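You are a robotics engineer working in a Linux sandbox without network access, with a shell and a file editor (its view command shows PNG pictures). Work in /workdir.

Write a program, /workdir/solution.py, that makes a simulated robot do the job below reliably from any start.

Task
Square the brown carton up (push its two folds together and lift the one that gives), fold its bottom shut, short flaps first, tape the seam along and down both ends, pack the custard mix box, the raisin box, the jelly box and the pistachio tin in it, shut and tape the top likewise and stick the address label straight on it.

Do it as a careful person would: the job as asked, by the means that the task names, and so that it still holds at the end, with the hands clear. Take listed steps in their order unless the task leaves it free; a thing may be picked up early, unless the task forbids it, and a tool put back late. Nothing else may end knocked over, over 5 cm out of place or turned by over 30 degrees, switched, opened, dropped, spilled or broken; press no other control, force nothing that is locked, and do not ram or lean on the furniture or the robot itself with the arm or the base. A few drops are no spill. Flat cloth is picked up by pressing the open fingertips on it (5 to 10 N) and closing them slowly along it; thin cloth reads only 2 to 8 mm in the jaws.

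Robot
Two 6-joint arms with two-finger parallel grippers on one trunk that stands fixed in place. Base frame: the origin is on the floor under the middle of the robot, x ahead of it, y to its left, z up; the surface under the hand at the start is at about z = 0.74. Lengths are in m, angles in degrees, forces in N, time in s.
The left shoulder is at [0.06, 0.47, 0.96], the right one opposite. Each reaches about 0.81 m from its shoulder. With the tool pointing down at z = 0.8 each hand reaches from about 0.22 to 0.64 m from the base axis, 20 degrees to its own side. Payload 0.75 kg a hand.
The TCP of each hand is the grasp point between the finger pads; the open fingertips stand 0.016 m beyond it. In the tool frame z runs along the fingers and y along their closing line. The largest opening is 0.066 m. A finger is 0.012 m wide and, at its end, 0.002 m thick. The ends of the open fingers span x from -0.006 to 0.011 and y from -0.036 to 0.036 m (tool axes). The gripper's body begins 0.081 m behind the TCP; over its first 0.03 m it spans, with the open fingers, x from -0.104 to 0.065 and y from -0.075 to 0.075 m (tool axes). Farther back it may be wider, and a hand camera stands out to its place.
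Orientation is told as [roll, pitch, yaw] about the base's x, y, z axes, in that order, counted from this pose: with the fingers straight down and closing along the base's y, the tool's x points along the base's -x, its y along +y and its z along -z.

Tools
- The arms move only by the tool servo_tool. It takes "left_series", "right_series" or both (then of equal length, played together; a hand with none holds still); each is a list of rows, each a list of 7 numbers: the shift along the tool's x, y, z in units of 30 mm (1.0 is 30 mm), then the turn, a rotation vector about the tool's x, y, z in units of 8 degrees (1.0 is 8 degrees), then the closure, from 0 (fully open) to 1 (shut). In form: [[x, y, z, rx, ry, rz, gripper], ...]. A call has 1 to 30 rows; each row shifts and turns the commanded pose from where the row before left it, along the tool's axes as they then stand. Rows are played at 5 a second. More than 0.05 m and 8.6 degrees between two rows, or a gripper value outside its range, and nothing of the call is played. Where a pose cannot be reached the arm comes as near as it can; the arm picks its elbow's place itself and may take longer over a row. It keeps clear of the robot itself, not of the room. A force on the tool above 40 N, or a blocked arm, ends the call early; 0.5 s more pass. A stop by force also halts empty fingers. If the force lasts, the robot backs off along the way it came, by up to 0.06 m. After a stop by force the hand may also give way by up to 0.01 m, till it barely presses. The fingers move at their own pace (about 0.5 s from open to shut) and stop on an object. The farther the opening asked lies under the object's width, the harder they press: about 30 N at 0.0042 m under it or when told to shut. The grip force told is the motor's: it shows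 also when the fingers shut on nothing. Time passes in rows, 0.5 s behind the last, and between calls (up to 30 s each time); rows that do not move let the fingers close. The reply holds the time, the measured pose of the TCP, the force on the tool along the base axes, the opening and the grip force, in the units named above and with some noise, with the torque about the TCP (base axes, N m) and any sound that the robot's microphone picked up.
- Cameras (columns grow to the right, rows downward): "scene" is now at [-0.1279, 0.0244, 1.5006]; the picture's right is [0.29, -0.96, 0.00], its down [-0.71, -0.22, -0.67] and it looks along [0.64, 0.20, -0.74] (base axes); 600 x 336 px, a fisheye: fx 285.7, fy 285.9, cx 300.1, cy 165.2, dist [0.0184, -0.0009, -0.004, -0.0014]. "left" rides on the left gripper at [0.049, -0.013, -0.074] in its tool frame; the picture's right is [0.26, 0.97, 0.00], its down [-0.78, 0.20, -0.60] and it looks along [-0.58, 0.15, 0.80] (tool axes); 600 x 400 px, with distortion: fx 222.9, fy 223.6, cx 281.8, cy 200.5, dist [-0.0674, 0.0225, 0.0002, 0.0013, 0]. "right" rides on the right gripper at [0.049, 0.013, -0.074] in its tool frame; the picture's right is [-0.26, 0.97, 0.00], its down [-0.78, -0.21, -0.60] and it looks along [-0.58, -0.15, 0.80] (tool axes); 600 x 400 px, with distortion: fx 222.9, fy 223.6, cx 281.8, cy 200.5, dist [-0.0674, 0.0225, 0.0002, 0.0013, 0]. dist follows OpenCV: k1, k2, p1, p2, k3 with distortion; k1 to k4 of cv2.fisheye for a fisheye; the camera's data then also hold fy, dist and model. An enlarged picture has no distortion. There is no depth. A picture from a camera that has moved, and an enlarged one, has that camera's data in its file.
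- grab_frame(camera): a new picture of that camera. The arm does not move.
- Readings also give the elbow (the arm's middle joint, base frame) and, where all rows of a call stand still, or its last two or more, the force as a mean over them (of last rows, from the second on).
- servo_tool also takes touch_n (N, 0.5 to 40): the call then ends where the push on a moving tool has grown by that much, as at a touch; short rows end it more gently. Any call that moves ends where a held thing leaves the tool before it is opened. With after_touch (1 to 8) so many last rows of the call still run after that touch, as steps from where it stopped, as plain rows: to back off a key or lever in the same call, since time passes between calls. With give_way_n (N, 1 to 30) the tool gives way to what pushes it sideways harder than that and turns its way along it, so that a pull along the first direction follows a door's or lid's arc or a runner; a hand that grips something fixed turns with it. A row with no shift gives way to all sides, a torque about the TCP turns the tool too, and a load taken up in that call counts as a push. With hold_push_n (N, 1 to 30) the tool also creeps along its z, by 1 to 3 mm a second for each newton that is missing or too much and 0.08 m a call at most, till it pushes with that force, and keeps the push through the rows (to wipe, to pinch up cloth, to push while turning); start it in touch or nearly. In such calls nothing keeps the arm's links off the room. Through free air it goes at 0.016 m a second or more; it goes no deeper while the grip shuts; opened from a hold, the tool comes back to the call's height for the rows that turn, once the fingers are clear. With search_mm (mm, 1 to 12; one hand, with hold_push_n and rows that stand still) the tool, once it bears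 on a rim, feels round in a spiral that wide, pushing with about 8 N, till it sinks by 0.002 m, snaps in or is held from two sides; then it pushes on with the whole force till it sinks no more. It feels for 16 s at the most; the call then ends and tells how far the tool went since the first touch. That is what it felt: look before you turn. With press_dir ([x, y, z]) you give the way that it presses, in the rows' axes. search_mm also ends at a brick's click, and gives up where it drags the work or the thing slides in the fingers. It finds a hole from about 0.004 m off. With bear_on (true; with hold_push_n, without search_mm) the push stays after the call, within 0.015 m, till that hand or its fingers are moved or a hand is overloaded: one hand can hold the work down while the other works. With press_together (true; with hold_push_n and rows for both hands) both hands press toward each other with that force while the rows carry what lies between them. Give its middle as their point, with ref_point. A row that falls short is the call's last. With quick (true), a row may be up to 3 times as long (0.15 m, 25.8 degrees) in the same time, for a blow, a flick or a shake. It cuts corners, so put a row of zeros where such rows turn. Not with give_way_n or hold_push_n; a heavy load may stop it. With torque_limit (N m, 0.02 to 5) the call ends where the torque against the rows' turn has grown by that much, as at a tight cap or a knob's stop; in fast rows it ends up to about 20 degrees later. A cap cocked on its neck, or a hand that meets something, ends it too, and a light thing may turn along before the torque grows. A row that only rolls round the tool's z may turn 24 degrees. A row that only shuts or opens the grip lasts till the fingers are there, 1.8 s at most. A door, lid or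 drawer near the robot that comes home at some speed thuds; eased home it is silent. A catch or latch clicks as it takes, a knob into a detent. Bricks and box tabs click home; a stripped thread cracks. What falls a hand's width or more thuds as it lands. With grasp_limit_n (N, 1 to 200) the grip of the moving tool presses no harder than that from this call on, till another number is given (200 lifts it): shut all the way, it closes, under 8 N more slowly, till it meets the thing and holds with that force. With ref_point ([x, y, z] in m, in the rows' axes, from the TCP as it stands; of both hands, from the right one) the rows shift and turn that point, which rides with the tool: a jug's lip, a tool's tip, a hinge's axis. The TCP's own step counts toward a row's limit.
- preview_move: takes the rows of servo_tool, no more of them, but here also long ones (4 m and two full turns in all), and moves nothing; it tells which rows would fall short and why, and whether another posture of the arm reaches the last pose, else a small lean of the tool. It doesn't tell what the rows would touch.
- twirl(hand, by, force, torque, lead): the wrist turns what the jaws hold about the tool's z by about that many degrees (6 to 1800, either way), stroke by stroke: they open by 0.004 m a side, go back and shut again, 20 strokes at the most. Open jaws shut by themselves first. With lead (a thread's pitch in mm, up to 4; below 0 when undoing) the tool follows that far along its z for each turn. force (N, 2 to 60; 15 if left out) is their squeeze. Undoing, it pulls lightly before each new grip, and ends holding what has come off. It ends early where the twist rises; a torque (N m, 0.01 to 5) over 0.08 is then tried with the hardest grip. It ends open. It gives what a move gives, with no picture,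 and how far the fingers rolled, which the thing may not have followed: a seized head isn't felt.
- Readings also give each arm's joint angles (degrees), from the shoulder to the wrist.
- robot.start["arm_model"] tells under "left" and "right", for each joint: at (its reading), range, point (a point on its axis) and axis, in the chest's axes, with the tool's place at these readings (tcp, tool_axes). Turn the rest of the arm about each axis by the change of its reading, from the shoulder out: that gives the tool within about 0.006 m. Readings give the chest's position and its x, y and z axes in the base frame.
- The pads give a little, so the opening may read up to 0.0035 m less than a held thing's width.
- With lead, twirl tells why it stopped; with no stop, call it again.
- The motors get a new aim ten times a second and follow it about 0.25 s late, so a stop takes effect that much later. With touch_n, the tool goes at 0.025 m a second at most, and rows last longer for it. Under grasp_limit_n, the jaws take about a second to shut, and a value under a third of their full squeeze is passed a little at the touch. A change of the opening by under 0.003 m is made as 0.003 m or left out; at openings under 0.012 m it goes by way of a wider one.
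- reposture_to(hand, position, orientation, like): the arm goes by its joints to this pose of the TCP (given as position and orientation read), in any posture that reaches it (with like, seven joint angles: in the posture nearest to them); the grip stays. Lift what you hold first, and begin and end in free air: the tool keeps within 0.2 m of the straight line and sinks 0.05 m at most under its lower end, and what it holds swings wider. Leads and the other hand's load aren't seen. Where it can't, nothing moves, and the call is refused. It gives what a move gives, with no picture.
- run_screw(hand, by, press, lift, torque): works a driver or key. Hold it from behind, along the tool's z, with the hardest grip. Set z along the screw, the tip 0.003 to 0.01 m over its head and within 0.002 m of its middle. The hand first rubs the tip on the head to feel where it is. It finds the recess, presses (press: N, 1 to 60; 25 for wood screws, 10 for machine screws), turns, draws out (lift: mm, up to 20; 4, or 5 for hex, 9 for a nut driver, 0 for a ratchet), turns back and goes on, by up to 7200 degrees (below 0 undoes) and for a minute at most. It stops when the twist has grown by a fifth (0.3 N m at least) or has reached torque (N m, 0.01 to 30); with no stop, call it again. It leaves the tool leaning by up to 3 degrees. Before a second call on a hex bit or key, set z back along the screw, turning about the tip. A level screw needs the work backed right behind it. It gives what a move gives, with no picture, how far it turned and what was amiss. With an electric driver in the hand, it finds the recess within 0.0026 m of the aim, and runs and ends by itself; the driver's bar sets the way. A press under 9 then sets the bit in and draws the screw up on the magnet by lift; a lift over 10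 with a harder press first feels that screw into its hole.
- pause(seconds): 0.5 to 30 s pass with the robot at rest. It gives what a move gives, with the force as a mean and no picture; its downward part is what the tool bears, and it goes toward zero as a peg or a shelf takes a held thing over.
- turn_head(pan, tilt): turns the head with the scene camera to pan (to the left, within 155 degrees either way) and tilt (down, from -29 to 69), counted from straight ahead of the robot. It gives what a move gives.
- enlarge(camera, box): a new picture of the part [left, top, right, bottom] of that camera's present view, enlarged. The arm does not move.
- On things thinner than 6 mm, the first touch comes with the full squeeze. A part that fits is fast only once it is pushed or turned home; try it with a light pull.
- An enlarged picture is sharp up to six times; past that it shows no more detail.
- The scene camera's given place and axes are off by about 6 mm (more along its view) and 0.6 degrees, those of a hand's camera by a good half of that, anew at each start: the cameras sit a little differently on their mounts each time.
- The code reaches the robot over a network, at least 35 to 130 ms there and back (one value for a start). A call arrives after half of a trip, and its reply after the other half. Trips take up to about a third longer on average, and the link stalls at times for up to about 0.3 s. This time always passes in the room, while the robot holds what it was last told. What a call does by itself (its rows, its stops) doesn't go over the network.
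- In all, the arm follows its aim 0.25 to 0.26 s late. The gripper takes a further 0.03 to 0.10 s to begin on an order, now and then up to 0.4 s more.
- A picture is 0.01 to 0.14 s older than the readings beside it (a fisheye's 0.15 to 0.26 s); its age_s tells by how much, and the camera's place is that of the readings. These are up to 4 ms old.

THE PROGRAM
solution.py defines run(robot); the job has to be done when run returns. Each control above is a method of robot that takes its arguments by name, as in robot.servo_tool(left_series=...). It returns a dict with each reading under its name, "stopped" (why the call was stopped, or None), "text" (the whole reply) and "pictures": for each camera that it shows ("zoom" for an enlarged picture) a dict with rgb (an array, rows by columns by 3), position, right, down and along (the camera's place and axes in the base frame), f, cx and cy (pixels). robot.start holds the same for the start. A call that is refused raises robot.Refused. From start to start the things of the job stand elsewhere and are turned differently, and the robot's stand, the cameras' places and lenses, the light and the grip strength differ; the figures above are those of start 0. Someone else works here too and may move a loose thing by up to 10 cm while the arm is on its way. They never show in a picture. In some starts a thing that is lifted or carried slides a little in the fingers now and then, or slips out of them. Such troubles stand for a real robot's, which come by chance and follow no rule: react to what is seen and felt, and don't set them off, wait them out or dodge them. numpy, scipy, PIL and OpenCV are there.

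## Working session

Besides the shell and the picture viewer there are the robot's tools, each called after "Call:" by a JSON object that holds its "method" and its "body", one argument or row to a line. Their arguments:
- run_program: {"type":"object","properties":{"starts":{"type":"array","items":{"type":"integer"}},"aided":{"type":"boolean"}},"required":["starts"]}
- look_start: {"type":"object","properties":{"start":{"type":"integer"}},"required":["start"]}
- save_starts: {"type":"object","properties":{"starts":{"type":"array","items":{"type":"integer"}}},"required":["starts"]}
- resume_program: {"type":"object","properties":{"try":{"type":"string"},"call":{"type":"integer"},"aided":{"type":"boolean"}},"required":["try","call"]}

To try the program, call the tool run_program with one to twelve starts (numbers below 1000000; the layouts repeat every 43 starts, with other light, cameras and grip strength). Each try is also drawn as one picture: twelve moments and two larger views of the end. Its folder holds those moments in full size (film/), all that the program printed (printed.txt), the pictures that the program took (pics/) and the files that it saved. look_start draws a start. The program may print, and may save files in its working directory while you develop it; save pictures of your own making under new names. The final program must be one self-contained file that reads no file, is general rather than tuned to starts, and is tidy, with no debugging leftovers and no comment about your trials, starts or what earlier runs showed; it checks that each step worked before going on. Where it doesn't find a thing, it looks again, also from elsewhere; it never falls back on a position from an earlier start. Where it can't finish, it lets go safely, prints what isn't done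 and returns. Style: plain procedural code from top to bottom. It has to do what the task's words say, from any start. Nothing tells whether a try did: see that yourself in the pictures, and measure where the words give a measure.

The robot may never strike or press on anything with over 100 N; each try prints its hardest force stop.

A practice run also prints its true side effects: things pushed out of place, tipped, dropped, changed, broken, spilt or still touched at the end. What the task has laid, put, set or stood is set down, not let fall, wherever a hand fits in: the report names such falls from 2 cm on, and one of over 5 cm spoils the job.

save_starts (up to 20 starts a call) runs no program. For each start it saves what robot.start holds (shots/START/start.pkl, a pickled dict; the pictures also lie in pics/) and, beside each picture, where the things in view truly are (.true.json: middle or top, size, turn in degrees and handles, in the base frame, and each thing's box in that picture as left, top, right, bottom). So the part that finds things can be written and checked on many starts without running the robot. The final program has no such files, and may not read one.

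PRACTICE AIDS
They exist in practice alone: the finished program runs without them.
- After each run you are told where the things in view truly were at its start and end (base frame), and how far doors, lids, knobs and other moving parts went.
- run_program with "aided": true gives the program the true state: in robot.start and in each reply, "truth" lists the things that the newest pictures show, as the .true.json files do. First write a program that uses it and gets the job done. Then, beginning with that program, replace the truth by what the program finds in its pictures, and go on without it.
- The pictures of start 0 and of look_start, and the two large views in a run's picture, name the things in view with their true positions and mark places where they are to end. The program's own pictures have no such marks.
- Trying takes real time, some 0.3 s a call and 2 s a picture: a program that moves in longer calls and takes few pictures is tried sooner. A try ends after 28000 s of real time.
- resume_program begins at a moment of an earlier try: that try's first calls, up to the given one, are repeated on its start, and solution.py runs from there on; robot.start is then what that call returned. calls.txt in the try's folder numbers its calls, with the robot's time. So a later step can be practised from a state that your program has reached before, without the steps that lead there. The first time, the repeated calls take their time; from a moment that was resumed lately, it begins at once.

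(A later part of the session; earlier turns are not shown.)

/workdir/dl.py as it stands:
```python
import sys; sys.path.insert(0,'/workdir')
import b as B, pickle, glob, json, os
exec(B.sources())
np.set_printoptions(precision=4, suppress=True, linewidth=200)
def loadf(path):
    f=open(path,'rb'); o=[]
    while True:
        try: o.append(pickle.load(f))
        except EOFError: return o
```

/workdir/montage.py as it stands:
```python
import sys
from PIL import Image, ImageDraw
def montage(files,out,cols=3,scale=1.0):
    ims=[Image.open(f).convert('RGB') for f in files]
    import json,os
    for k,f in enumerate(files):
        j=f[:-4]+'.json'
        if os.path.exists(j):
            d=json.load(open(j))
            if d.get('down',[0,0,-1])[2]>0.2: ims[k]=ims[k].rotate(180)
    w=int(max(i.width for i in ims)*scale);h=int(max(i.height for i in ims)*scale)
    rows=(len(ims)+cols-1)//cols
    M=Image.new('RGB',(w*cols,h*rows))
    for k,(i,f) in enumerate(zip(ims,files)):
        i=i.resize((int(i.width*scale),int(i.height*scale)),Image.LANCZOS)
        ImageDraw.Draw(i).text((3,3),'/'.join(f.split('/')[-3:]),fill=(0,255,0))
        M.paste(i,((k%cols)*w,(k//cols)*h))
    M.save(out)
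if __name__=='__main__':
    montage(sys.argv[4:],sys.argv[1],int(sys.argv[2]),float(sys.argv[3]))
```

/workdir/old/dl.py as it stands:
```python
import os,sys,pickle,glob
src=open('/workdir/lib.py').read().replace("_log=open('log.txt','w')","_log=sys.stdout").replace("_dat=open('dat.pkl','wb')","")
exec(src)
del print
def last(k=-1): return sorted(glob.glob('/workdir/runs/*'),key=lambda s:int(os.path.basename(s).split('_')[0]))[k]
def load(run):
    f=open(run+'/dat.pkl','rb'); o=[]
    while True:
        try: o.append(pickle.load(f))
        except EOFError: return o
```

```bash
cd /workdir && cat s/60_label.py s/70_job.py; echo ------; cat x/c.py; echo ------; cat x/k.py; echo -----; cat b.py; echo ----; cat dbg.py; echo ----; cat tail.py; echo; cat ed.py; sed -n 372,386p s/10_base.py
```

```text
# ---------------------------------------------------------------- the label
# Its place is the middle of its free end, and its heading points to the other end.

FEEDER, LABEL_PINCH = TABLE + 0.075, 0.017


def label_shape(place, height=FEEDER, slopes=(0, 0, 0)):
    """The label as three strips, each with its own slope."""
    end, along = frame_at(place, height)
    ends = np.cumsum([end] + [(along * cos(slope) - Z * sin(slope)) * 0.038 for slope in slopes], 0)
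    return [('white', np.array([point + np.cross(Z, along) * v for point in pair for v in (-0.038, 0.038)]))
            for pair in zip(ends, ends[1:])]


def label_grip(hand, point, along, tilt, slip=np.zeros(3)):
    """The fingertips one over the other, pointing along the label; `slip` is their shift and turn in its plane."""
    frame = rot(np.cross(Z, along), tilt) @ rot(Z, heading(along))
    return point + frame @ vec(*slip[:2], 0), frame @ rot(Z, slip[2]) @ tool_axes(X, Y * SIDE[hand])


def take_label():
    """Pinches the end that juts out of the feeder and peels the label off. Gives the hand that holds it."""
    place = find('label', label_shape, vec(0.53, 0.05, 0), reach=0.35)
    for _ in range(4):
        end, along = frame_at(place, FEEDER)
        hand = 'left' if allowed(solve('left', label_grip('left', end + along * 0.05 + Z * 0.1, along, 0))) else 'right'

        def grip(depth, up=0.0, tilt=22):
            return {hand: label_grip(hand, end + along * depth + Z * up, along, tilt)}

        arms[hand]['grip'] = 0.0
        swing(**grip(-0.05, 0.06))
        move(**grip(-0.012, 0.004), speed=0.015)
        settle(hand)
        if lies_at([close_up(grab('scene'), label_shape(place))], label_shape(place)):
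            move(**grip(0.015), speed=0.008, touch_n=8)
            settle(hand)
            jaws(**{hand: 1}, grasp_limit_n=200)
            move(**{hand: [grip(*stage)[hand] for stage in ((0.016, 0.015, 18), (0.02, 0.03, 10), (0.028, 0.05, 8))]},
                 speed=0.006, free=False)
            move(**grip(-0.12, 0.13, 8), speed=0.015)
            if not lies_at([close_up(grab('scene'), label_shape(place))], label_shape(place)):
                arms[hand]['holds'] = 'label'
                return hand
            jaws(**{hand: 0})
        move(**grip(-0.08, 0.08), speed=0.02)
        park(hand)
        place = find('label', label_shape, place)
    raise RuntimeError('the label cannot be taken from its feeder')


def stick_label(box, hand):
    """Lays the label along the near half of the top; the other hand pins it there and presses it on."""
    other, side = HANDS[hand == 'left'], SIDE[hand]
    along = box['along'] * -side
    middle, slip = box_point(box, 0, -0.032, 0), np.zeros(3)

    def hold(height, tilt, up=0.0):
        point = middle + along * (0.06 - np.sqrt(0.096 ** 2 - height ** 2)) + Z * (height + up)
        return {hand: label_grip(hand, point, along, tilt, slip)}

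    def press(u):
        axes = leaning(along, 22 if other == 'right' else 42, box['along'])
        move(**{other: [shifted(other, Z * 0.012), (middle + along * u + Z * 0.014, axes)]}, speed=0.01, free=False, wait=0)
        move(**{other: (middle + along * u, axes)}, speed=0.005, free=False, push={other: -Z * 8})

    swing(**hold(0.045, 8, 0.06))
    move(**hold(0.045, 8, 0.008), speed=0.012)
    settle(hand)
    tips = read_pose(hand)[0]
    wanted = vec(*(tips - along * LABEL_PINCH)[:2], heading(along), 24, 29)
    found = sight('scene', lambda numbers: label_shape(numbers, tips[2] + 0.003, (8, *numbers[3:])), wanted,
                  (0.004, 0.004, 6, 6, 6), 0.02, wanted[2] + np.arange(-24, 25, 6))
    if found is None:
        raise RuntimeError('the label is not seen in the hand')
    offset = rot(Z, -found[2]) @ (tips - frame_at(found)[0])
    slip = vec(offset[0] - LABEL_PINCH, offset[1], wanted[2] - found[2])
    print('slip', slip)
    for height, tilt in ((0.045, 8), (0.03, 14), (0.018, 25), (0.009, 36)):
        move(**hold(height, tilt), speed=0.005, turn=3)
    arms[other]['grip'] = 0.35
    swing(**{other: (middle + along * 0.03 + Z * 0.06, leaning(along, 22 if other == 'right' else 42, box['along']))})
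    for u in (0.045, 0.022, 0):
        press(u)
    release(hand, 0.8)
    move(**{hand: shifted(hand, Z * 0.012 - along * 0.03)}, speed=0.004, free=False)
    move(**{hand: shifted(hand, Z * 0.04 - along * 0.04)}, speed=0.015)
    park(hand)
    for u in (-0.022, -0.047):
        press(u)
    back_off(other, 0.015)
    move(**{other: shifted(other, Z * 0.06)})
    park(other)
    wanted = vec(*(middle - along * 0.057)[:2], heading(along))
    found = find('label', lambda place: label_shape(place, middle[2]), wanted, reach=0.04)
    if abs(wrap(found[2] - wanted[2], 180)) > 6:
        raise RuntimeError('the label sits askew')
# ---------------------------------------------------------------- the job

BENCH, TIPPING = vec(0.375, -0.21, 122), vec(0.295, -0.17, 94)


def bring_to(goal):
    """Finds the carton and, unless it stands there, takes it to the goal."""
    box = find_again()
    for _ in range(3):
        if not box['lying'] and (np.abs(wrap(box['place'] - goal)) < (0.018, 0.018, 6)).all():
            brief('stands ' + fl(box))
            return box
        if len(box['flaps']):
            stand_up(box, goal)
        else:
            slide(box, goal)
        park(*HANDS)
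        box = find_carton(goal, box['rim'], box['flaps'])
    raise RuntimeError('the carton cannot be brought into place')


def open_carton():
    place = state['places']['carton'] = lay_ready()
    square_up(place)
    park(*HANDS)
    middle, along = frame_at(place)
    rim = middle + along * (0.075 - fold_travel(place)) - np.cross(along, Z) * WALL / 2
    find_carton(vec(*rim[:2], heading(along)), BOTTOM_UP, lying=True, shear=10)
    brief('lying ' + fl('bottom'))


def shut_and_tape():
    box = bring_to(BENCH)
    if len(box['flaps']):
        fold_short_flaps(box)
        fold_long_flaps(box)
    take_over_seam(box)
    park('right')
    box = find_carton(box['place'], box['rim'], ())
    take_gun()
    tape_right_end(box)
    hold_corner(box)
    tape_left_end(box)
    put_gun_back()
    back_off('left', 0.05)
    release('left')
    park(*HANDS)
    if not is_taped(find_again()):
        print('NOT TAPED')
    brief('sealed ' + fl(state['box']))


def turn_over():
    box = bring_to(TIPPING)
    tip_over(box)
    park(*HANDS)
    rim = box['centre'] + np.cross(box['along'], Z) * 0.105
    find_carton(vec(*rim[:2], box['place'][2]), UPRIGHT, lying=True)
    brief('tipped ' + fl('top'))


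def make_ready_for_packing():
    spread_flaps(bring_to(BENCH))
    park(*HANDS)
    find_carton(state['box']['place'], UPRIGHT, (0, 0, -20, -25))


def label_carton():
    bring_to(BENCH)
    hand = take_label()
    stick_label(find_again(), hand)
    print(lab())


def let_go():
    """Sets down what the hands hold, and draws them back."""
    for hand in HANDS[::-1]:
        rest_at_reading(hand)
        arms[hand]['push'] = np.zeros(3)
        if arms[hand]['holds'] == 'tape gun':
            move(right=shifted('right', Z * max(0.01, GUN_WAY[2] + 0.05 - arms['right']['aim'][0][2])), speed=0.015)
            put_gun_back()
        elif arms[hand]['holds'] in GOODS and read_gap(hand) > 0.03:
            move(**{hand: shifted(hand, Z * max(0.01, TABLE + 0.24 - arms[hand]['aim'][0][2]))}, speed=0.015)
            hand_over(hand, arms[hand]['holds'])
        else:
            release(hand, min(arms[hand]['grip'], 0.65))
            back_off(hand, 0.03)
            move(**{hand: shifted(hand, Z * 0.02)})
    park(*HANDS)


def attempt(name, step, *details):
    """Does a step, and begins it anew where it goes wrong."""
    for _ in range(3):
        try:
            step(*details)
            return True
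        except (RuntimeError, state['robot'].Refused) as trouble:
            print(f'TROUBLE [{CALL[0]}] {name}: {trouble}', where())
            let_go()
    return False


STEPS = [('find the things', survey), ('square the carton up', open_carton), ('shut and tape the bottom', shut_and_tape),
         ('turn the carton over', turn_over), ('stand the carton open', make_ready_for_packing),
         ('pack the custard mix box', pack, 'custard mix box', -1, 0), ('pack the pistachio tin', pack, 'pistachio tin', 1, 0),
         ('pack the jelly box', pack, 'jelly box', -1, 0.042), ('pack the raisin box', pack, 'raisin box', 1, 0.043),
         ('shut and tape the top', shut_and_tape), ('stick the label on', label_carton)]
------
def main():
    place=state['places']['carton']
    middle, along = frame_at(place); ahead=np.cross(along,Z)
    left_fold, right_fold = middle + along * 0.18, middle - along * 0.18
    def left_at(point, tilt=22): return in_reach('left', point, leaning(along, tilt, -ahead))
    def right_at(point, tilt=35): return point, leaning(-along, tilt, -ahead)
    def rep(t):
        LAST.clear(); brief(f'{t} w={wall()} span={np.linalg.norm(read_pose("left")[0]-read_pose("right")[0])*1000:.0f}')
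    grab('scene')
    move(left_at(left_fold+along*0.012+Z*0.001), right_at(right_fold-along*0.012+Z*0.01), speed=0.008, free=False); rep('low')
    for force in (3,12,16,20,24):
        move(left_at(left_fold+along*0.003+Z*0.001), right_at(right_fold+Z*0.01), speed=0.004, wait=2, push={'left':-along*force-Z*(2+force*.2),'right':along*force}, free=False); rep(force)
        if force>3:
            for angle in (9,0):
                fold = left_fold - along * (LENGTH + WIDTH * cos(angle)) + Z * (0.01 + WIDTH * sin(angle))
                move(left_at(left_fold+along*0.003+Z*0.001), right_at(fold), speed=0.008, push={'left':-along*force-Z*(2+force*.2),'right':unit(left_fold-fold)*force}, free=False); rep(f'{force} {angle}')
                if wall()>6: return
------
def where(): return '<'.join(f'{f.name}:{f.lineno}' for f in traceback.extract_tb(__import__('sys').exc_info()[2])[::-1][:5])
def inbox(n):
    t=TR[n]; c,u,a=truebox(); o=vec(*t['centre'])-c; return f"IN {n[:4]} uvz={ints(vec(o@u,o@a,o[2])*1000)} yaw={wrap(t['yaw']-heading(u),180):.0f} tilt={t.get('tilt')}"
def lab():
    t=TR['address label']; c,u,a=truebox(); o=vec(*t['centre'])-c
    return f"LAB uvz={ints(vec(o@u,o@a,o[2])*1000)} yaw={wrap(t['yaw']-heading(u),90):.0f} tilt={t.get('tilt')} z={t['foot_top_z']} c={ints(c[:2]*1000)}"
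def stages(a=0,b=99):
    for i,s in list(enumerate(STEPS))[a:b]:
        print(f'== {i} {s[0]} [{CALL[0]}] t={state["reply"]["time_s"]}')
        if not attempt(*s): print('GAVE UP'); return
    print(f'== END [{CALL[0]}] t={state["reply"]["time_s"]}'); state['keep']=True
-----
#!/usr/bin/env python3
"""b.py EXPERIMENT [RUN CALL]: build solution.py; CALL counts as in the log of that run; prints the resume arguments"""
import sys,glob,pickle,os,re
def rundir(n): return glob.glob(f"/workdir/runs/{n}" if "_" in n else f"/workdir/runs/{int(n):03d}_*")[0]
def load(n):
    f=open(rundir(n)+'/dat.pkl','rb'); o=[]
    while True:
        try: o.append(pickle.load(f))
        except EOFError: return o
def offset(n):
    m=re.search(r'^BASE=(\d+)',open(rundir(n)+'/solution.py').read(),re.M); return int(m.group(1)) if m else 0
def sources(): return ''.join(open(f).read()+'\n\n' for f in sorted(glob.glob('/workdir/s/*.py')))
if __name__=='__main__':
    src=sources()+open('dbg.py').read()
    for f in sys.argv[1].split(','): src+=open('x/'+f+'.py').read()
    if len(sys.argv)>2:
        assert int(sys.argv[3])<=load(sys.argv[2])[-1][0], 'beyond the end'
        d=[x for x in load(sys.argv[2]) if x[0]<=int(sys.argv[3])][-1]; base=offset(sys.argv[2])+int(sys.argv[3])
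        src+=f"\nBASE={base}\nSAVED='{pickle.dumps((d[1],d[4],d[3])).hex()}'\n"; pickle.dump(d,open('/tmp/from.pkl','wb'))
        print('resume',os.path.basename(rundir(sys.argv[2])),base)
    elif os.path.exists('/tmp/from.pkl'): os.remove('/tmp/from.pkl')
    src+=open('tail.py').read(); compile(src,'s','exec'); open('solution.py','w').write(src)
----

# ======== debugging layer
import pickle, traceback, copy
np.set_printoptions(precision=4, suppress=True, linewidth=220)
_log=open('log.txt','w'); _dat=open('dat.pkl','wb'); TR={}; CALL=[0]
def print(*a):
    _log.write(' '.join(str(x) for x in a)+'\n'); _log.flush()
class Spy:
    def __init__(s,r): s.r=r; s.start=r.start; s.Refused=r.Refused; s.take(r.start)
    def take(s,r):
        if 'truth' in r: TR.update({t['name']:t for t in r['truth']})
    def __getattr__(s,n):
        def f(**k):
            dump()
            r=getattr(s.r,n)(**k); CALL[0]+=1; s.take(r)
            short=[(a,b) for a,b in r.items() if 'out of reach' in a]
            if short: print('SHORT',CALL[0],short)
            if r.get('stopped'): print('STOP',CALL[0],r['stopped'][:110])
            std=('heard','right joints','left joints','time_s','left_','right_','chest','head','pictures','text','truth','stopped','taken')
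            o={a:b for a,b in r.items() if not a.startswith(std+('stops so far',))}
            if o and n!='enlarge': print('   R',CALL[0],str(o)[:200])
            return r
        return f
def dump():
    if 'reply' in state:
        keep={k:v for k,v in state.items() if k not in('robot','reply') and not k.startswith('pic')}
        pickle.dump((CALL[0],copy.deepcopy(arms),{k:v for k,v in state['reply'].items() if k not in('pictures','text','arm_model')},dict(TR),keep),_dat); _dat.flush()
LAST={}
def ints(v): return ','.join(str(int(round(x))) for x in v)
def brief(tag=''):
    s=f'[{CALL[0]}] {tag}'
    for h in HANDS:
        p,R=read_pose(h); c=arms[h]['aim']
        if np.linalg.norm(LAST.get(h,0)-c[0])>1e-4: s+=f' |{h[0]} '+ints((p-Z*TABLE)*1000)+' e'+ints((p-c[0])*1000)+' F'+ints(read_force(h))
        LAST[h]=c[0]
    print(s)
def T(n=''): return TR['brown carton'+(' '+n if n else '')]
def has(n): return 'brown carton '+n in TR
def wall():
    for n,t in TR.items():
        if 'wall' in n: return t['now'] if 'back' not in n else round(180-t['now'],1)
def fl(w='bottom'):
    if isinstance(w,dict): w='top' if w['rim']<.15 else 'bottom'
    if not has('inside'): return ''
    return ' '.join(f"{n[0]}={T(n+f' {w} flap')['now']:.0f}" for n in('left','right','front','back') if has(n+f' {w} flap'))+f" w={wall()} c={ints(vec(*T('inside')['top'])*1000)} {T('inside')['yaw']:.0f}"
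def truebox():
    t=T('inside'); u=vec(-cos(t['yaw']),-sin(t['yaw']),0); u*=np.sign(u[1]); c=vec(*t['top']); c[2]=TABLE
    return c+u*(-.075*cos(wall())),u,np.cross(u,Z)
def tr(*names):
    for n,t in TR.items():
        if not names or any(x in n for x in names): print('   T',{k:v for k,v in t.items() if k not in('box','shut_open','moves')})
def shot(point,half=70,cam='scene'):
    p=grab(cam); return enlarge(p,point,half/p['f']*np.linalg.norm(point-p['position']))
def restore():
    if 'SAVED' in globals():
        a,k,t=pickle.loads(bytes.fromhex(SAVED)); [arms[h].update(a[h]) for h in a]; state.update(k)
        for n,v in t.items(): TR.setdefault(n,v)
def tbox(rim):
    c,u,_=truebox(); return dict(centre=c,along=u,rim=rim)

NSEEN=[0]
def seen(p,shape_at,numbers,share,count):
    shape=shape_at(numbers); im=p['rgb'].copy(); f,n=contour(p,shape,4)
    if f:
        for u,v in project(p,contour_points(shape,f)): cv2.circle(im,(int(round(u)),int(round(v))),1,(0,255,255),-1)
    NSEEN[0]+=1; cv2.imwrite(f'seen_{NSEEN[0]:02}.jpg',im[...,::-1]); numbers=np.array(numbers)
    print(f'[{CALL[0]}] seen {NSEEN[0]} {p["camera"]}',ints(numbers[:2]*1000),np.round(numbers[2:],1),f'{share:.2f}',count)

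def gun_note(tag):
    if 'red tape gun' not in TR or 'box' not in state: return brief(tag)
    t=TR['red tape gun']; c=vec(*t['centre']); d=unit(c-vec(*t['handles'][0])); P,R=read_pose('right'); hint=R@held_gun(state['gun'])[1][:,2]; best=None
    for a in np.arange(0,360,.5):
        n=rot(d,a)@unit(np.cross(d,X+Y*.1)); gx=rot(n,-10.3)@d
        e=abs(np.degrees(np.arccos(np.clip(n[2],-1,1)))-t['tilt'])+2*(1-n@hint)+abs(wrap(heading(gx)-t['yaw'],180))*.02
        if best is None or e<best[0]: best=(e,np.column_stack([gx,np.cross(n,gx),n]))
    M=best[1]; b,u,a=truebox(); o=c+M@ROLLER-b-Z*state['box']['rim']; e=P-arms['right']['aim'][0]; E=np.array([u,a,Z])
    print(f"[{CALL[0]}] {tag} true={ints(E@o*1000)} dR={ints(rotvec((R@held_gun(state['gun'])[1]).T@M))} c={ints(b[:2]*1000)}")
----

def run(robot):
    robot=Spy(robot)
    try:
        wake_up(robot); restore(); main()
    except Exception: print(traceback.format_exc()[-800:])
    dump()
    if not state.get('keep'): robot.r.turn_head(pan=150,tilt=-20)

import glob
def rep(old,new,count=1):
    hits=[f for f in sorted(glob.glob('/workdir/s/*.py')) if old in open(f).read()]
    n=sum(open(f).read().count(old) for f in hits)
    assert n==count,(n,old)
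    for f in hits:
        s=open(f).read(); open(f,'w').write(s.replace(old,new))
def fn(name,new):
    import re
    for f in sorted(glob.glob('/workdir/s/*.py')):
        s=open(f).read(); m=re.search(r'^def '+name+r'\(.*?(?=^\S|\Z)',s,re.S|re.M)
        if m:
            m=re.search(r'^def '+name+r'\([^\n]*\n(?:(?:[ \t][^\n]*)?\n)*',s,re.M)
            tail='\n\n' if m.end()<len(s) else ''
            open(f,'w').write(s[:m.start()]+(new.strip('\n')+'\n'+tail if new.strip() else '')+s[m.end():]); return
    raise KeyError(name)

def project(picture, points):
    offset = np.asarray(points) - picture['position']
    x, y, z = offset @ picture['right'], offset @ picture['down'], offset @ picture['along']
    k = picture.get('dist')
    if picture.get('model') == 'fisheye':
        radius = np.hypot(x, y) + 1e-12
        angle = np.arctan2(radius, z)
        scale = angle * np.polyval([k[3], k[2], k[1], k[0], 1], angle ** 2) / radius
        a, b = x * scale, y * scale
    else:
        a, b = x / np.maximum(z, 1e-3), y / np.maximum(z, 1e-3)
        if picture.get('model') == 'radial':
            r2 = np.minimum(a * a + b * b, 6)
            scale = np.polyval([k[4], k[1], k[0], 1], r2)
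```

```bash
cd /workdir && ls runs | tail -12; ls runs/080_start7 | head -50; cat l.sh ll.sh m.sh sm.sh; grep -n -E 'tape |NOT TAPED|==|TROUBLE' runs/080_start7/log.txt | cut -c1-200
```

```text
078_start3
078_start7
079_start3
080_start0
080_start1
080_start14
080_start15
080_start17
080_start5
080_start7
080_start9
081_start14
calls.txt
dat.pkl
film
film.png
log.txt
pics
printed.txt
seen_01.jpg
seen_02.jpg
seen_03.jpg
seen_04.jpg
seen_05.jpg
seen_06.jpg
seen_07.jpg
seen_08.jpg
seen_09.jpg
seen_10.jpg
seen_11.jpg
seen_12.jpg
seen_13.jpg
seen_14.jpg
seen_15.jpg
seen_16.jpg
seen_17.jpg
seen_18.jpg
seen_19.jpg
seen_20.jpg
seen_21.jpg
seen_22.jpg
seen_23.jpg
seen_24.jpg
seen_25.jpg
seen_26.jpg
seen_27.jpg
seen_28.jpg
seen_29.jpg
seen_30.jpg
seen_31.jpg
seen_32.jpg
seen_33.jpg
seen_34.jpg
seen_35.jpg
seen_36.jpg
seen_37.jpg
seen_38.jpg
seen_39.jpg
seen_40.jpg
seen_41.jpg
seen_42.jpg
seen_43.jpg
#!/bin/bash
R=$(ls -d runs/* | sort -V | tail -1); cat $R/log.txt
#!/bin/bash
# ll.sh N PATTERN [width]: filtered logs of the last N runs
for R in $(ls -d runs/* | sort -V | tail -$1); do echo "## $R"; grep -E "$2|STOP|SHORT|Error|Refused" $R/log.txt | cut -c1-${3:-150}; done
#!/bin/bash
# m.sh pattern cols scale [skip] [run]
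R=${5:-$(ls -d runs/* | sort -V | tail -1)}
rm -f v/m.png
python3 montage.py v/m.png ${2:-3} ${3:-0.7} $(for p in $1; do ls $R/pics/*$p.png; done | sort | tail -n +$((${4:-0}+1)))
#!/bin/bash
# sm.sh "1 2 3" cols scale [run]: montage of the program's overlays
R=${4:-$(ls -d runs/* | sort -V | tail -1)}
rm -f v/m.png
python3 montage.py v/m.png ${2:-3} ${3:-0.7} $(for n in $1; do ls $R/seen_$(printf %02d $n).jpg; done)
1:== 0 find the things [0] t=0.0
15:== 1 square the carton up [51] t=109.6
28:== 2 shut and tape the bottom [101] t=215.3
86:  tape 0.45 [1.2 0.4 0.4 0.4 0.5 1.3 1.3 1.2 1.3 1.3 1.3 1.3 1.3 1.3]
87:  tape 0.49 [0.7 0.7 0.7 0.7 0.7]
88:  tape 0.48 [1. 1. 1. 1. 1.]
89:NOT TAPED
91:== 3 turn the carton over [220] t=466.9
114:== 4 stand the carton open [258] t=528.9
127:== 5 pack the custard mix box [287] t=587.5
143:== 6 pack the pistachio tin [324] t=667.2
159:== 7 pack the jelly box [363] t=751.1
175:== 8 pack the raisin box [396] t=822.4
191:== 9 shut and tape the top [432] t=905.6
246:  tape 0.45 [1.2 0.4 0.4 0.4 0.4 0.4 1.2 0.4 0.4 0.4 0.9 1.2 1.2 1.2]
247:  tape 0.5 [0.7 0.8 0.7 0.5 0.5]
248:  tape 0.51 [0.9 0.9 0.9 0.9 0.9]
249:NOT TAPED
251:== 10 stick the label on [540] t=1135.0
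261:TROUBLE [573] stick the label on: the label is not to be seen find:639<take_label:1538<label_carton:1659<attempt:1686
268:TROUBLE [599] stick the label on: the label is not to be seen find:639<take_label:1513<label_carton:1659<attempt:1686
275:TROUBLE [625] stick the label on: the label is not to be seen find:639<take_label:1513<label_carton:1659<attempt:1686
```

```bash
cd /workdir && cat rp.py vz.py rd.py; ls runs/080_start7/pics | wc -l; ls runs/080_start7/pics | grep png | tr '\n' ' '
```

```text
from vz import *
def rdir(r): return r if '/' in str(r) else sorted(glob.glob(f'/workdir/runs/{r}*'))[0]
def pics(r): return sorted(os.path.basename(f)[:-4] for f in glob.glob(rdir(r)+'/pics/*.png'))
def setup(r,call=10**6):
    d=[x for x in loadf(rdir(r)+'/dat.pkl') if x[0]<=call][-1]; arms.update(d[1]); state.update(d[4]); state['reply']=d[2]; return d
def runpic(r,name,call=10**6):
    """name like 089_zoom; call picks the arms' state"""
    setup(r,call); L=pics(r); p=pic(f'{rdir(r)}/pics/{name}.png')
    if 'zoom' in name:
        w=[n for n in L[:L.index(name)] if 'zoom' not in n][-1]; cam=w.split('_')[1]
        return received(p,cam,received(pic(f'{rdir(r)}/pics/{w}.png'),cam))
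    return received(p,name.split('_')[1])
from cal import *
COL={'custard mix box':'yellow','raisin box':'purple','jelly box':'red','pistachio tin':'green'}
def tshape(things,carton=True):
    S=[]
    for t in things:
        if t['name'] in COL:
            top=vec(*t['centre'])+Z*t['size'][2]/2
            S.append((COL[t['name']],drum(top,Z,.0275,.043) if 'tin' in t['name'] else block(top,vec(cos(t['yaw']),sin(t['yaw']),0),t['size'])))
        if t['name']=='brown carton' and carton:
            a=-vec(cos(t['yaw']),sin(t['yaw']),0); S.append(('brown',block(vec(*t['centre'][:2],.75)-a*.075,a,(.364,.264,.01))))
    return S
def draw(p,shape,reach=.004,scale=1,crop=0):
    im=cv2.resize(p['rgb'],None,fx=scale,fy=scale,interpolation=cv2.INTER_CUBIC)
    f,n=contour(p,shape,3)
    if not f: return im
    P=project(p,contour_points(shape,f))
    for u,v in (P+.5)*scale-.5: cv2.circle(im,(int(round(u)),int(round(v))),0,(0,255,255),-1)
    for u,v in (match_edges(p,shape,reach)[2]+.5)*scale-.5: cv2.circle(im,(int(round(u)),int(round(v))),0,(0,0,255),-1)
    if crop:
        c=((P.min(0)+P.max(0))/2*scale).astype(int); im=np.pad(im,((crop,crop),(crop,crop),(0,0)))[c[1]+crop//2:c[1]+crop*3//2,c[0]+crop//2:c[0]+crop*3//2]
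    return im
def sheet(ims,cols,name='v/m.png'):
    h=max(i.shape[0] for i in ims); w=max(i.shape[1] for i in ims); ims=[np.pad(i,((0,h-i.shape[0]),(0,w-i.shape[1]),(0,0))) for i in ims]
    ims+=[ims[0]*0]*(-len(ims)%cols); save(np.vstack([np.hstack(ims[i:i+cols]) for i in range(0,len(ims),cols)]),name)
import sys,pickle,glob,numpy as np
from dl import *
def recs(run):
    f=open(glob.glob(f'/workdir/runs/{run}')[0]+'/dat.pkl','rb'); o={}
    while True:
        try: x=pickle.load(f); o[x[0]]=x
        except EOFError: return o
if __name__=='__main__':
    R=recs(sys.argv[1])
    for c in range(int(sys.argv[2]),int(sys.argv[3])+1):
        _,A,r,T,K=R[c]; arms.update(A); state['reply']=r; s=f'{c} t={r["time_s"]:.0f}'
        for h in (sys.argv[4:] or HANDS):
            p=read_pose(h)[0]; f=lambda v:','.join(str(int(round(x))) for x in v)
            s+=f' |{h[0]} {f((p-Z*TABLE)*1000)} e{f((p-A[h]["aim"][0])*1000)} F{f(read_force(h))} q{f(told_joints(h))} g{read_gap(h)*1000:.0f}'
        print(s,r.get('heard',''),(r.get('stopped') or '')[:40])
330
000_left.png 000_right.png 000_scene.png 004_scene.png 005_zoom.png 006_scene.png 007_zoom.png 008_scene.png 009_zoom.png 010_scene.png 011_zoom.png 012_scene.png 013_zoom.png 014_scene.png 015_zoom.png 018_left.png 020_left.png 023_left.png 027_left.png 030_left.png 033_left.png 035_left.png 039_right.png 042_right.png 045_right.png 049_right.png 053_right.png 056_right.png 059_right.png 062_scene.png 063_zoom.png 064_zoom.png 065_zoom.png 066_scene.png 067_zoom.png 068_scene.png 069_zoom.png 075_scene.png 076_zoom.png 084_scene.png 085_zoom.png 086_scene.png 087_zoom.png 090_scene.png 091_zoom.png 121_scene.png 122_zoom.png 123_scene.png 124_zoom.png 127_scene.png 128_zoom.png 137_scene.png 138_zoom.png 141_scene.png 142_zoom.png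 180_scene.png 181_zoom.png 184_right.png 188_right.png 197_scene.png 198_zoom.png 199_right.png 245_scene.png 246_zoom.png 247_scene.png 248_zoom.png 250_right.png 252_scene.png 253_zoom.png 255_scene.png 256_zoom.png 266_scene.png 267_zoom.png 269_scene.png 270_zoom.png 289_scene.png 290_zoom.png 291_scene.png 292_zoom.png 295_scene.png 296_zoom.png 304_scene.png 305_zoom.png 307_scene.png 308_zoom.png 318_scene.png 319_zoom.png 320_scene.png 321_zoom.png 323_left.png 325_left.png 332_left.png 341_right.png 344_right.png 351_right.png 359_scene.png 360_zoom.png 362_left.png 365_left.png 372_left.png 381_right.png 385_right.png 392_right.png 400_scene.png 401_zoom.png 403_left.png 405_left.png 411_left.png 420_right.png 422_right.png 428_right.png 434_scene.png 435_zoom.png 437_left.png 441_left.png 447_left.png 456_right.png 458_right.png 465_right.png 471_scene.png 472_zoom.png 475_scene.png 476_zoom.png 511_scene.png 512_zoom.png 515_right.png 519_right.png 528_scene.png 529_zoom.png 530_right.png 574_scene.png 575_zoom.png 576_scene.png 577_zoom.png 579_right.png 581_scene.png 582_zoom.png 583_scene.png 584_zoom.png 588_scene.png 589_zoom.png 594_scene.png 595_zoom.png 599_scene.png 600_zoom.png 602_scene.png 603_zoom.png 606_left.png 611_right.png 623_scene.png 624_zoom.png 625_scene.png 626_zoom.png 628_scene.png 629_zoom.png 632_left.png 637_right.png 649_scene.png 650_zoom.png 651_scene.png 652_zoom.png 654_scene.png 655_zoom.png 658_left.png 663_right.png 
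```

```bash
cd /workdir && P=runs/080_start7/pics; python3 montage.py v/m.png 2 1 $P/248_zoom.png $P/577_zoom.png $P/250_right.png $P/579_right.png; sed -n 55,90p runs/080_start7/log.txt | cut -c1-170; sed -n 215,250p runs/080_start7/log.txt | cut -c1-170
```

```text
[158] seen 13 right 436,-558 [0.7] 0.80 102
  lies [-0.2 -0.1] 0.88 102
[164] gun 0.022 13.5 |l 339,-151,190 e-4,-1,6 F0,0,24 |r 397,-574,10 e1,1,0 F1,0,5
[167] gun 0.0217 32.7 |r 391,-583,165 e-6,-7,0 F0,0,-6
[172] seen 14 scene 571,45927 [-0.2  0.   0.   0. ] 0.62 131
[172] seen 15 right 571,45927 [-0.2  0.   0.   0. ] 0.62 131
[172] hang true=-212,-4,32 dR=-1,1,0 c=388,-212
[176] -0.122 -0.046  -122,0,-45 L339,-151,930 true=-121,-1,-49 dR=0,0,0 c=388,-212
[177] -0.122 -0.046 rip -121,0,-44 L339,-151,930 true=-122,-4,-51 dR=0,0,1 c=388,-212
[178] -0.122 -0.025 rip -119,-4,-25 L339,-151,930 true=-121,-8,-33 dR=-1,0,2 c=388,-212
[179] -0.122 0 rip -118,-3,0 L339,-151,930 true=-123,-7,-10 dR=-2,0,3 c=388,-212
[180] -0.118 0.016  -99,4,22 L339,-151,930 true=-102,1,14 dR=0,0,2 c=388,-212
[181] -0.112 0.028  -108,1,31 L339,-151,930 true=-112,-3,24 dR=-1,0,2 c=388,-212
[182] -0.1 0.026  -101,1,28 L339,-151,930 true=-105,0,23 dR=0,1,2 c=388,-212
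[183] -0.1 0.015 rip -115,-8,9 L339,-151,930 true=-119,-5,5 dR=5,1,2 c=388,-212
[184] -0.07 0.015 rip -102,-7,5 L339,-151,930 true=-122,-10,-1 dR=-2,0,6 c=388,-212
[185] -0.03 0.015 rip -25,6,21 L339,-151,930 true=-20,-1,16 dR=0,-1,-1 c=388,-212
[190] 0.02 0.015 snap, rip, rip, rip 20,7,20 L403,-130,932 true=17,-5,15 dR=-1,-2,0 c=385,-210
[191] 0.06 0.015 rip, rip 65,5,18 L402,-130,932 true=59,-7,14 dR=0,-2,1 c=385,-210
[192] 0.085 0.015 rip 91,2,16 L402,-130,932 true=82,-12,14 dR=0,-2,1 c=385,-210
[193] 0.108 0.012 rip 124,1,6 L402,-130,932 true=118,-16,4 dR=-1,-2,0 c=385,-210
[194] 0.124 -0.004  136,0,-9 L402,-130,932 true=130,-17,-12 dR=0,-2,0 c=385,-210
[195] 0.126 -0.012  136,1,-12 L402,-130,932 true=129,-16,-15 dR=-1,-2,0 c=385,-210
[196] 0.122 -0.012  116,2,-13 L402,-130,932 true=120,-14,-26 dR=-1,-2,-4 c=386,-211
[197] 0.122 -0.04  115,1,-34 L402,-131,932 true=121,-14,-49 dR=-1,-2,-5 c=386,-211
[198] 0.122 -0.012  113,-2,-13 L402,-131,932 true=121,-18,-29 dR=-1,-2,-6 c=386,-211
[199] 0.122 -0.04 rip 113,1,-32 L402,-131,932 true=121,-13,-49 dR=-1,-2,-6 c=386,-211
[200] 0.122 -0.043  111,2,-39 L402,-131,932 true=121,-14,-55 dR=-1,-2,-6 c=386,-211
[201] 0.122 -0.046 snap 110,2,-41 L402,-131,933 true=121,-13,-56 dR=-1,-2,-6 c=386,-211
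[202] 0.145 -0.041999999999999996  151,-2,-41 L402,-131,933 true=162,-18,-55 dR=-1,-2,-5 c=386,-211
[215] seen 16 scene 379,-211 [119.6  -0.6] 0.74 157
  tape 0.45 [1.2 0.4 0.4 0.4 0.5 1.3 1.3 1.2 1.3 1.3 1.3 1.3 1.3 1.3]
  tape 0.49 [0.7 0.7 0.7 0.7 0.7]
  tape 0.48 [1. 1. 1. 1. 1.]
NOT TAPED
[220] sealed l=90 r=90 f=90 b=90 w=90.0 c=386,-211,916 -61 |l 325,496,257 e-5,-4,-3 F2,1,0 |r 298,-638,255 e-2,2,-5 F5,-2,1
[476] seen 37 right 448,-554 [0.9] 0.81 102
  lies [-0.4 -0.3] 0.86 102
[482] gun 0.022 12.3 |l 327,-156,116 e-2,0,3 F-3,3,24 |r 408,-571,10 e0,1,0 F-2,0,2
[485] gun 0.0217 32.8 |r 404,-576,164 e-4,-4,-1 F2,0,-7
[491] seen 38 scene 842,46530 [0.1 0.  0.  0. ] 0.54 112
[491] seen 39 right 842,46530 [0.1 0.  0.  0. ] 0.54 112
[491] hang true=-200,-17,27 dR=-3,0,0 c=378,-212
[495] -0.122 -0.046 rip -128,0,-46 L327,-156,856 true=-118,-12,-49 dR=-2,-1,0 c=378,-212
[496] -0.122 -0.046  -125,0,-45 L327,-156,856 true=-118,-10,-50 dR=-2,0,1 c=378,-212
[497] -0.122 -0.025 rip -123,-3,-25 L327,-156,856 true=-118,-14,-32 dR=-2,0,2 c=378,-212
[498] -0.122 0 rip -123,-3,0 L327,-156,856 true=-118,-12,-8 dR=0,0,3 c=378,-212
[499] -0.118 0.016 rip -99,3,23 L327,-156,856 true=-93,-7,17 dR=-1,0,2 c=378,-212
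[500] -0.112 0.028  -108,3,34 L327,-156,856 true=-104,-4,28 dR=1,0,2 c=378,-212
[501] -0.1 0.026  -102,1,31 L327,-156,856 true=-99,1,26 dR=6,1,2 c=378,-212
[502] -0.1 0.015  -104,-5,14 L327,-156,856 true=-97,-12,11 dR=1,0,1 c=378,-212
[503] -0.07 0.015  -67,-3,14 L327,-156,856 true=-59,-11,11 dR=0,-1,1 c=378,-212
[504] -0.03 0.015  -24,-3,14 L327,-156,856 true=-16,-10,12 dR=0,-1,1 c=378,-212
[509] 0.02 0.015 snap, rip 35,2,14 L383,-127,859 true=42,-5,12 dR=-1,-1,1 c=378,-212
[510] 0.06 0.015 snap, rip 77,6,14 L383,-127,859 true=84,2,12 dR=-2,0,1 c=378,-212
[511] 0.085 0.015 rip 110,1,6 L383,-127,859 true=117,-3,3 dR=-1,0,0 c=378,-212
[512] 0.108 0.012  129,3,4 L383,-127,859 true=136,0,2 dR=-2,0,0 c=378,-212
[513] 0.124 -0.004  143,1,-8 L383,-127,859 true=148,-2,-9 dR=-1,0,1 c=378,-212
[514] 0.126 -0.012  142,2,-12 L383,-127,859 true=149,-1,-13 dR=-1,0,0 c=378,-212
[515] 0.122 -0.012 rip 113,1,-9 L383,-127,858 true=123,-3,-15 dR=-1,0,-1 c=378,-212
[516] 0.122 -0.04  113,1,-31 L383,-127,858 true=122,-1,-36 dR=-1,0,-1 c=378,-212
[517] 0.122 -0.043  112,2,-38 L383,-127,859 true=122,-3,-43 dR=-1,-1,-1 c=378,-212
[518] 0.122 -0.046  111,2,-40 L383,-127,859 true=121,0,-45 dR=-1,0,-1 c=378,-212
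[519] 0.122 -0.049  111,0,-41 L383,-127,858 true=124,-3,-46 dR=-1,0,-2 c=378,-212
[520] 0.122 -0.052 snap 113,1,-43 L383,-127,858 true=126,-2,-48 dR=-1,0,-2 c=378,-212
[521] 0.145 -0.048  161,0,-43 L383,-127,858 true=173,-1,-48 dR=-1,0,-1 c=378,-212
[535] seen 40 scene 367,-211 [124.   -1.9] 0.80 150
  tape 0.45 [1.2 0.4 0.4 0.4 0.4 0.4 1.2 0.4 0.4 0.4 0.9 1.2 1.2 1.2]
  tape 0.5 [0.7 0.8 0.7 0.5 0.5]
  tape 0.51 [0.9 0.9 0.9 0.9 0.9]
NOT TAPED
[540] sealed l=90 r=90 f=90 b=90 w=90.0 c=378,-212,748 -54 |l 328,495,258 e-2,-5,-2 F2,1,0 |r 298,-643,259 e-2,-3,-1 F3,-2,2
```

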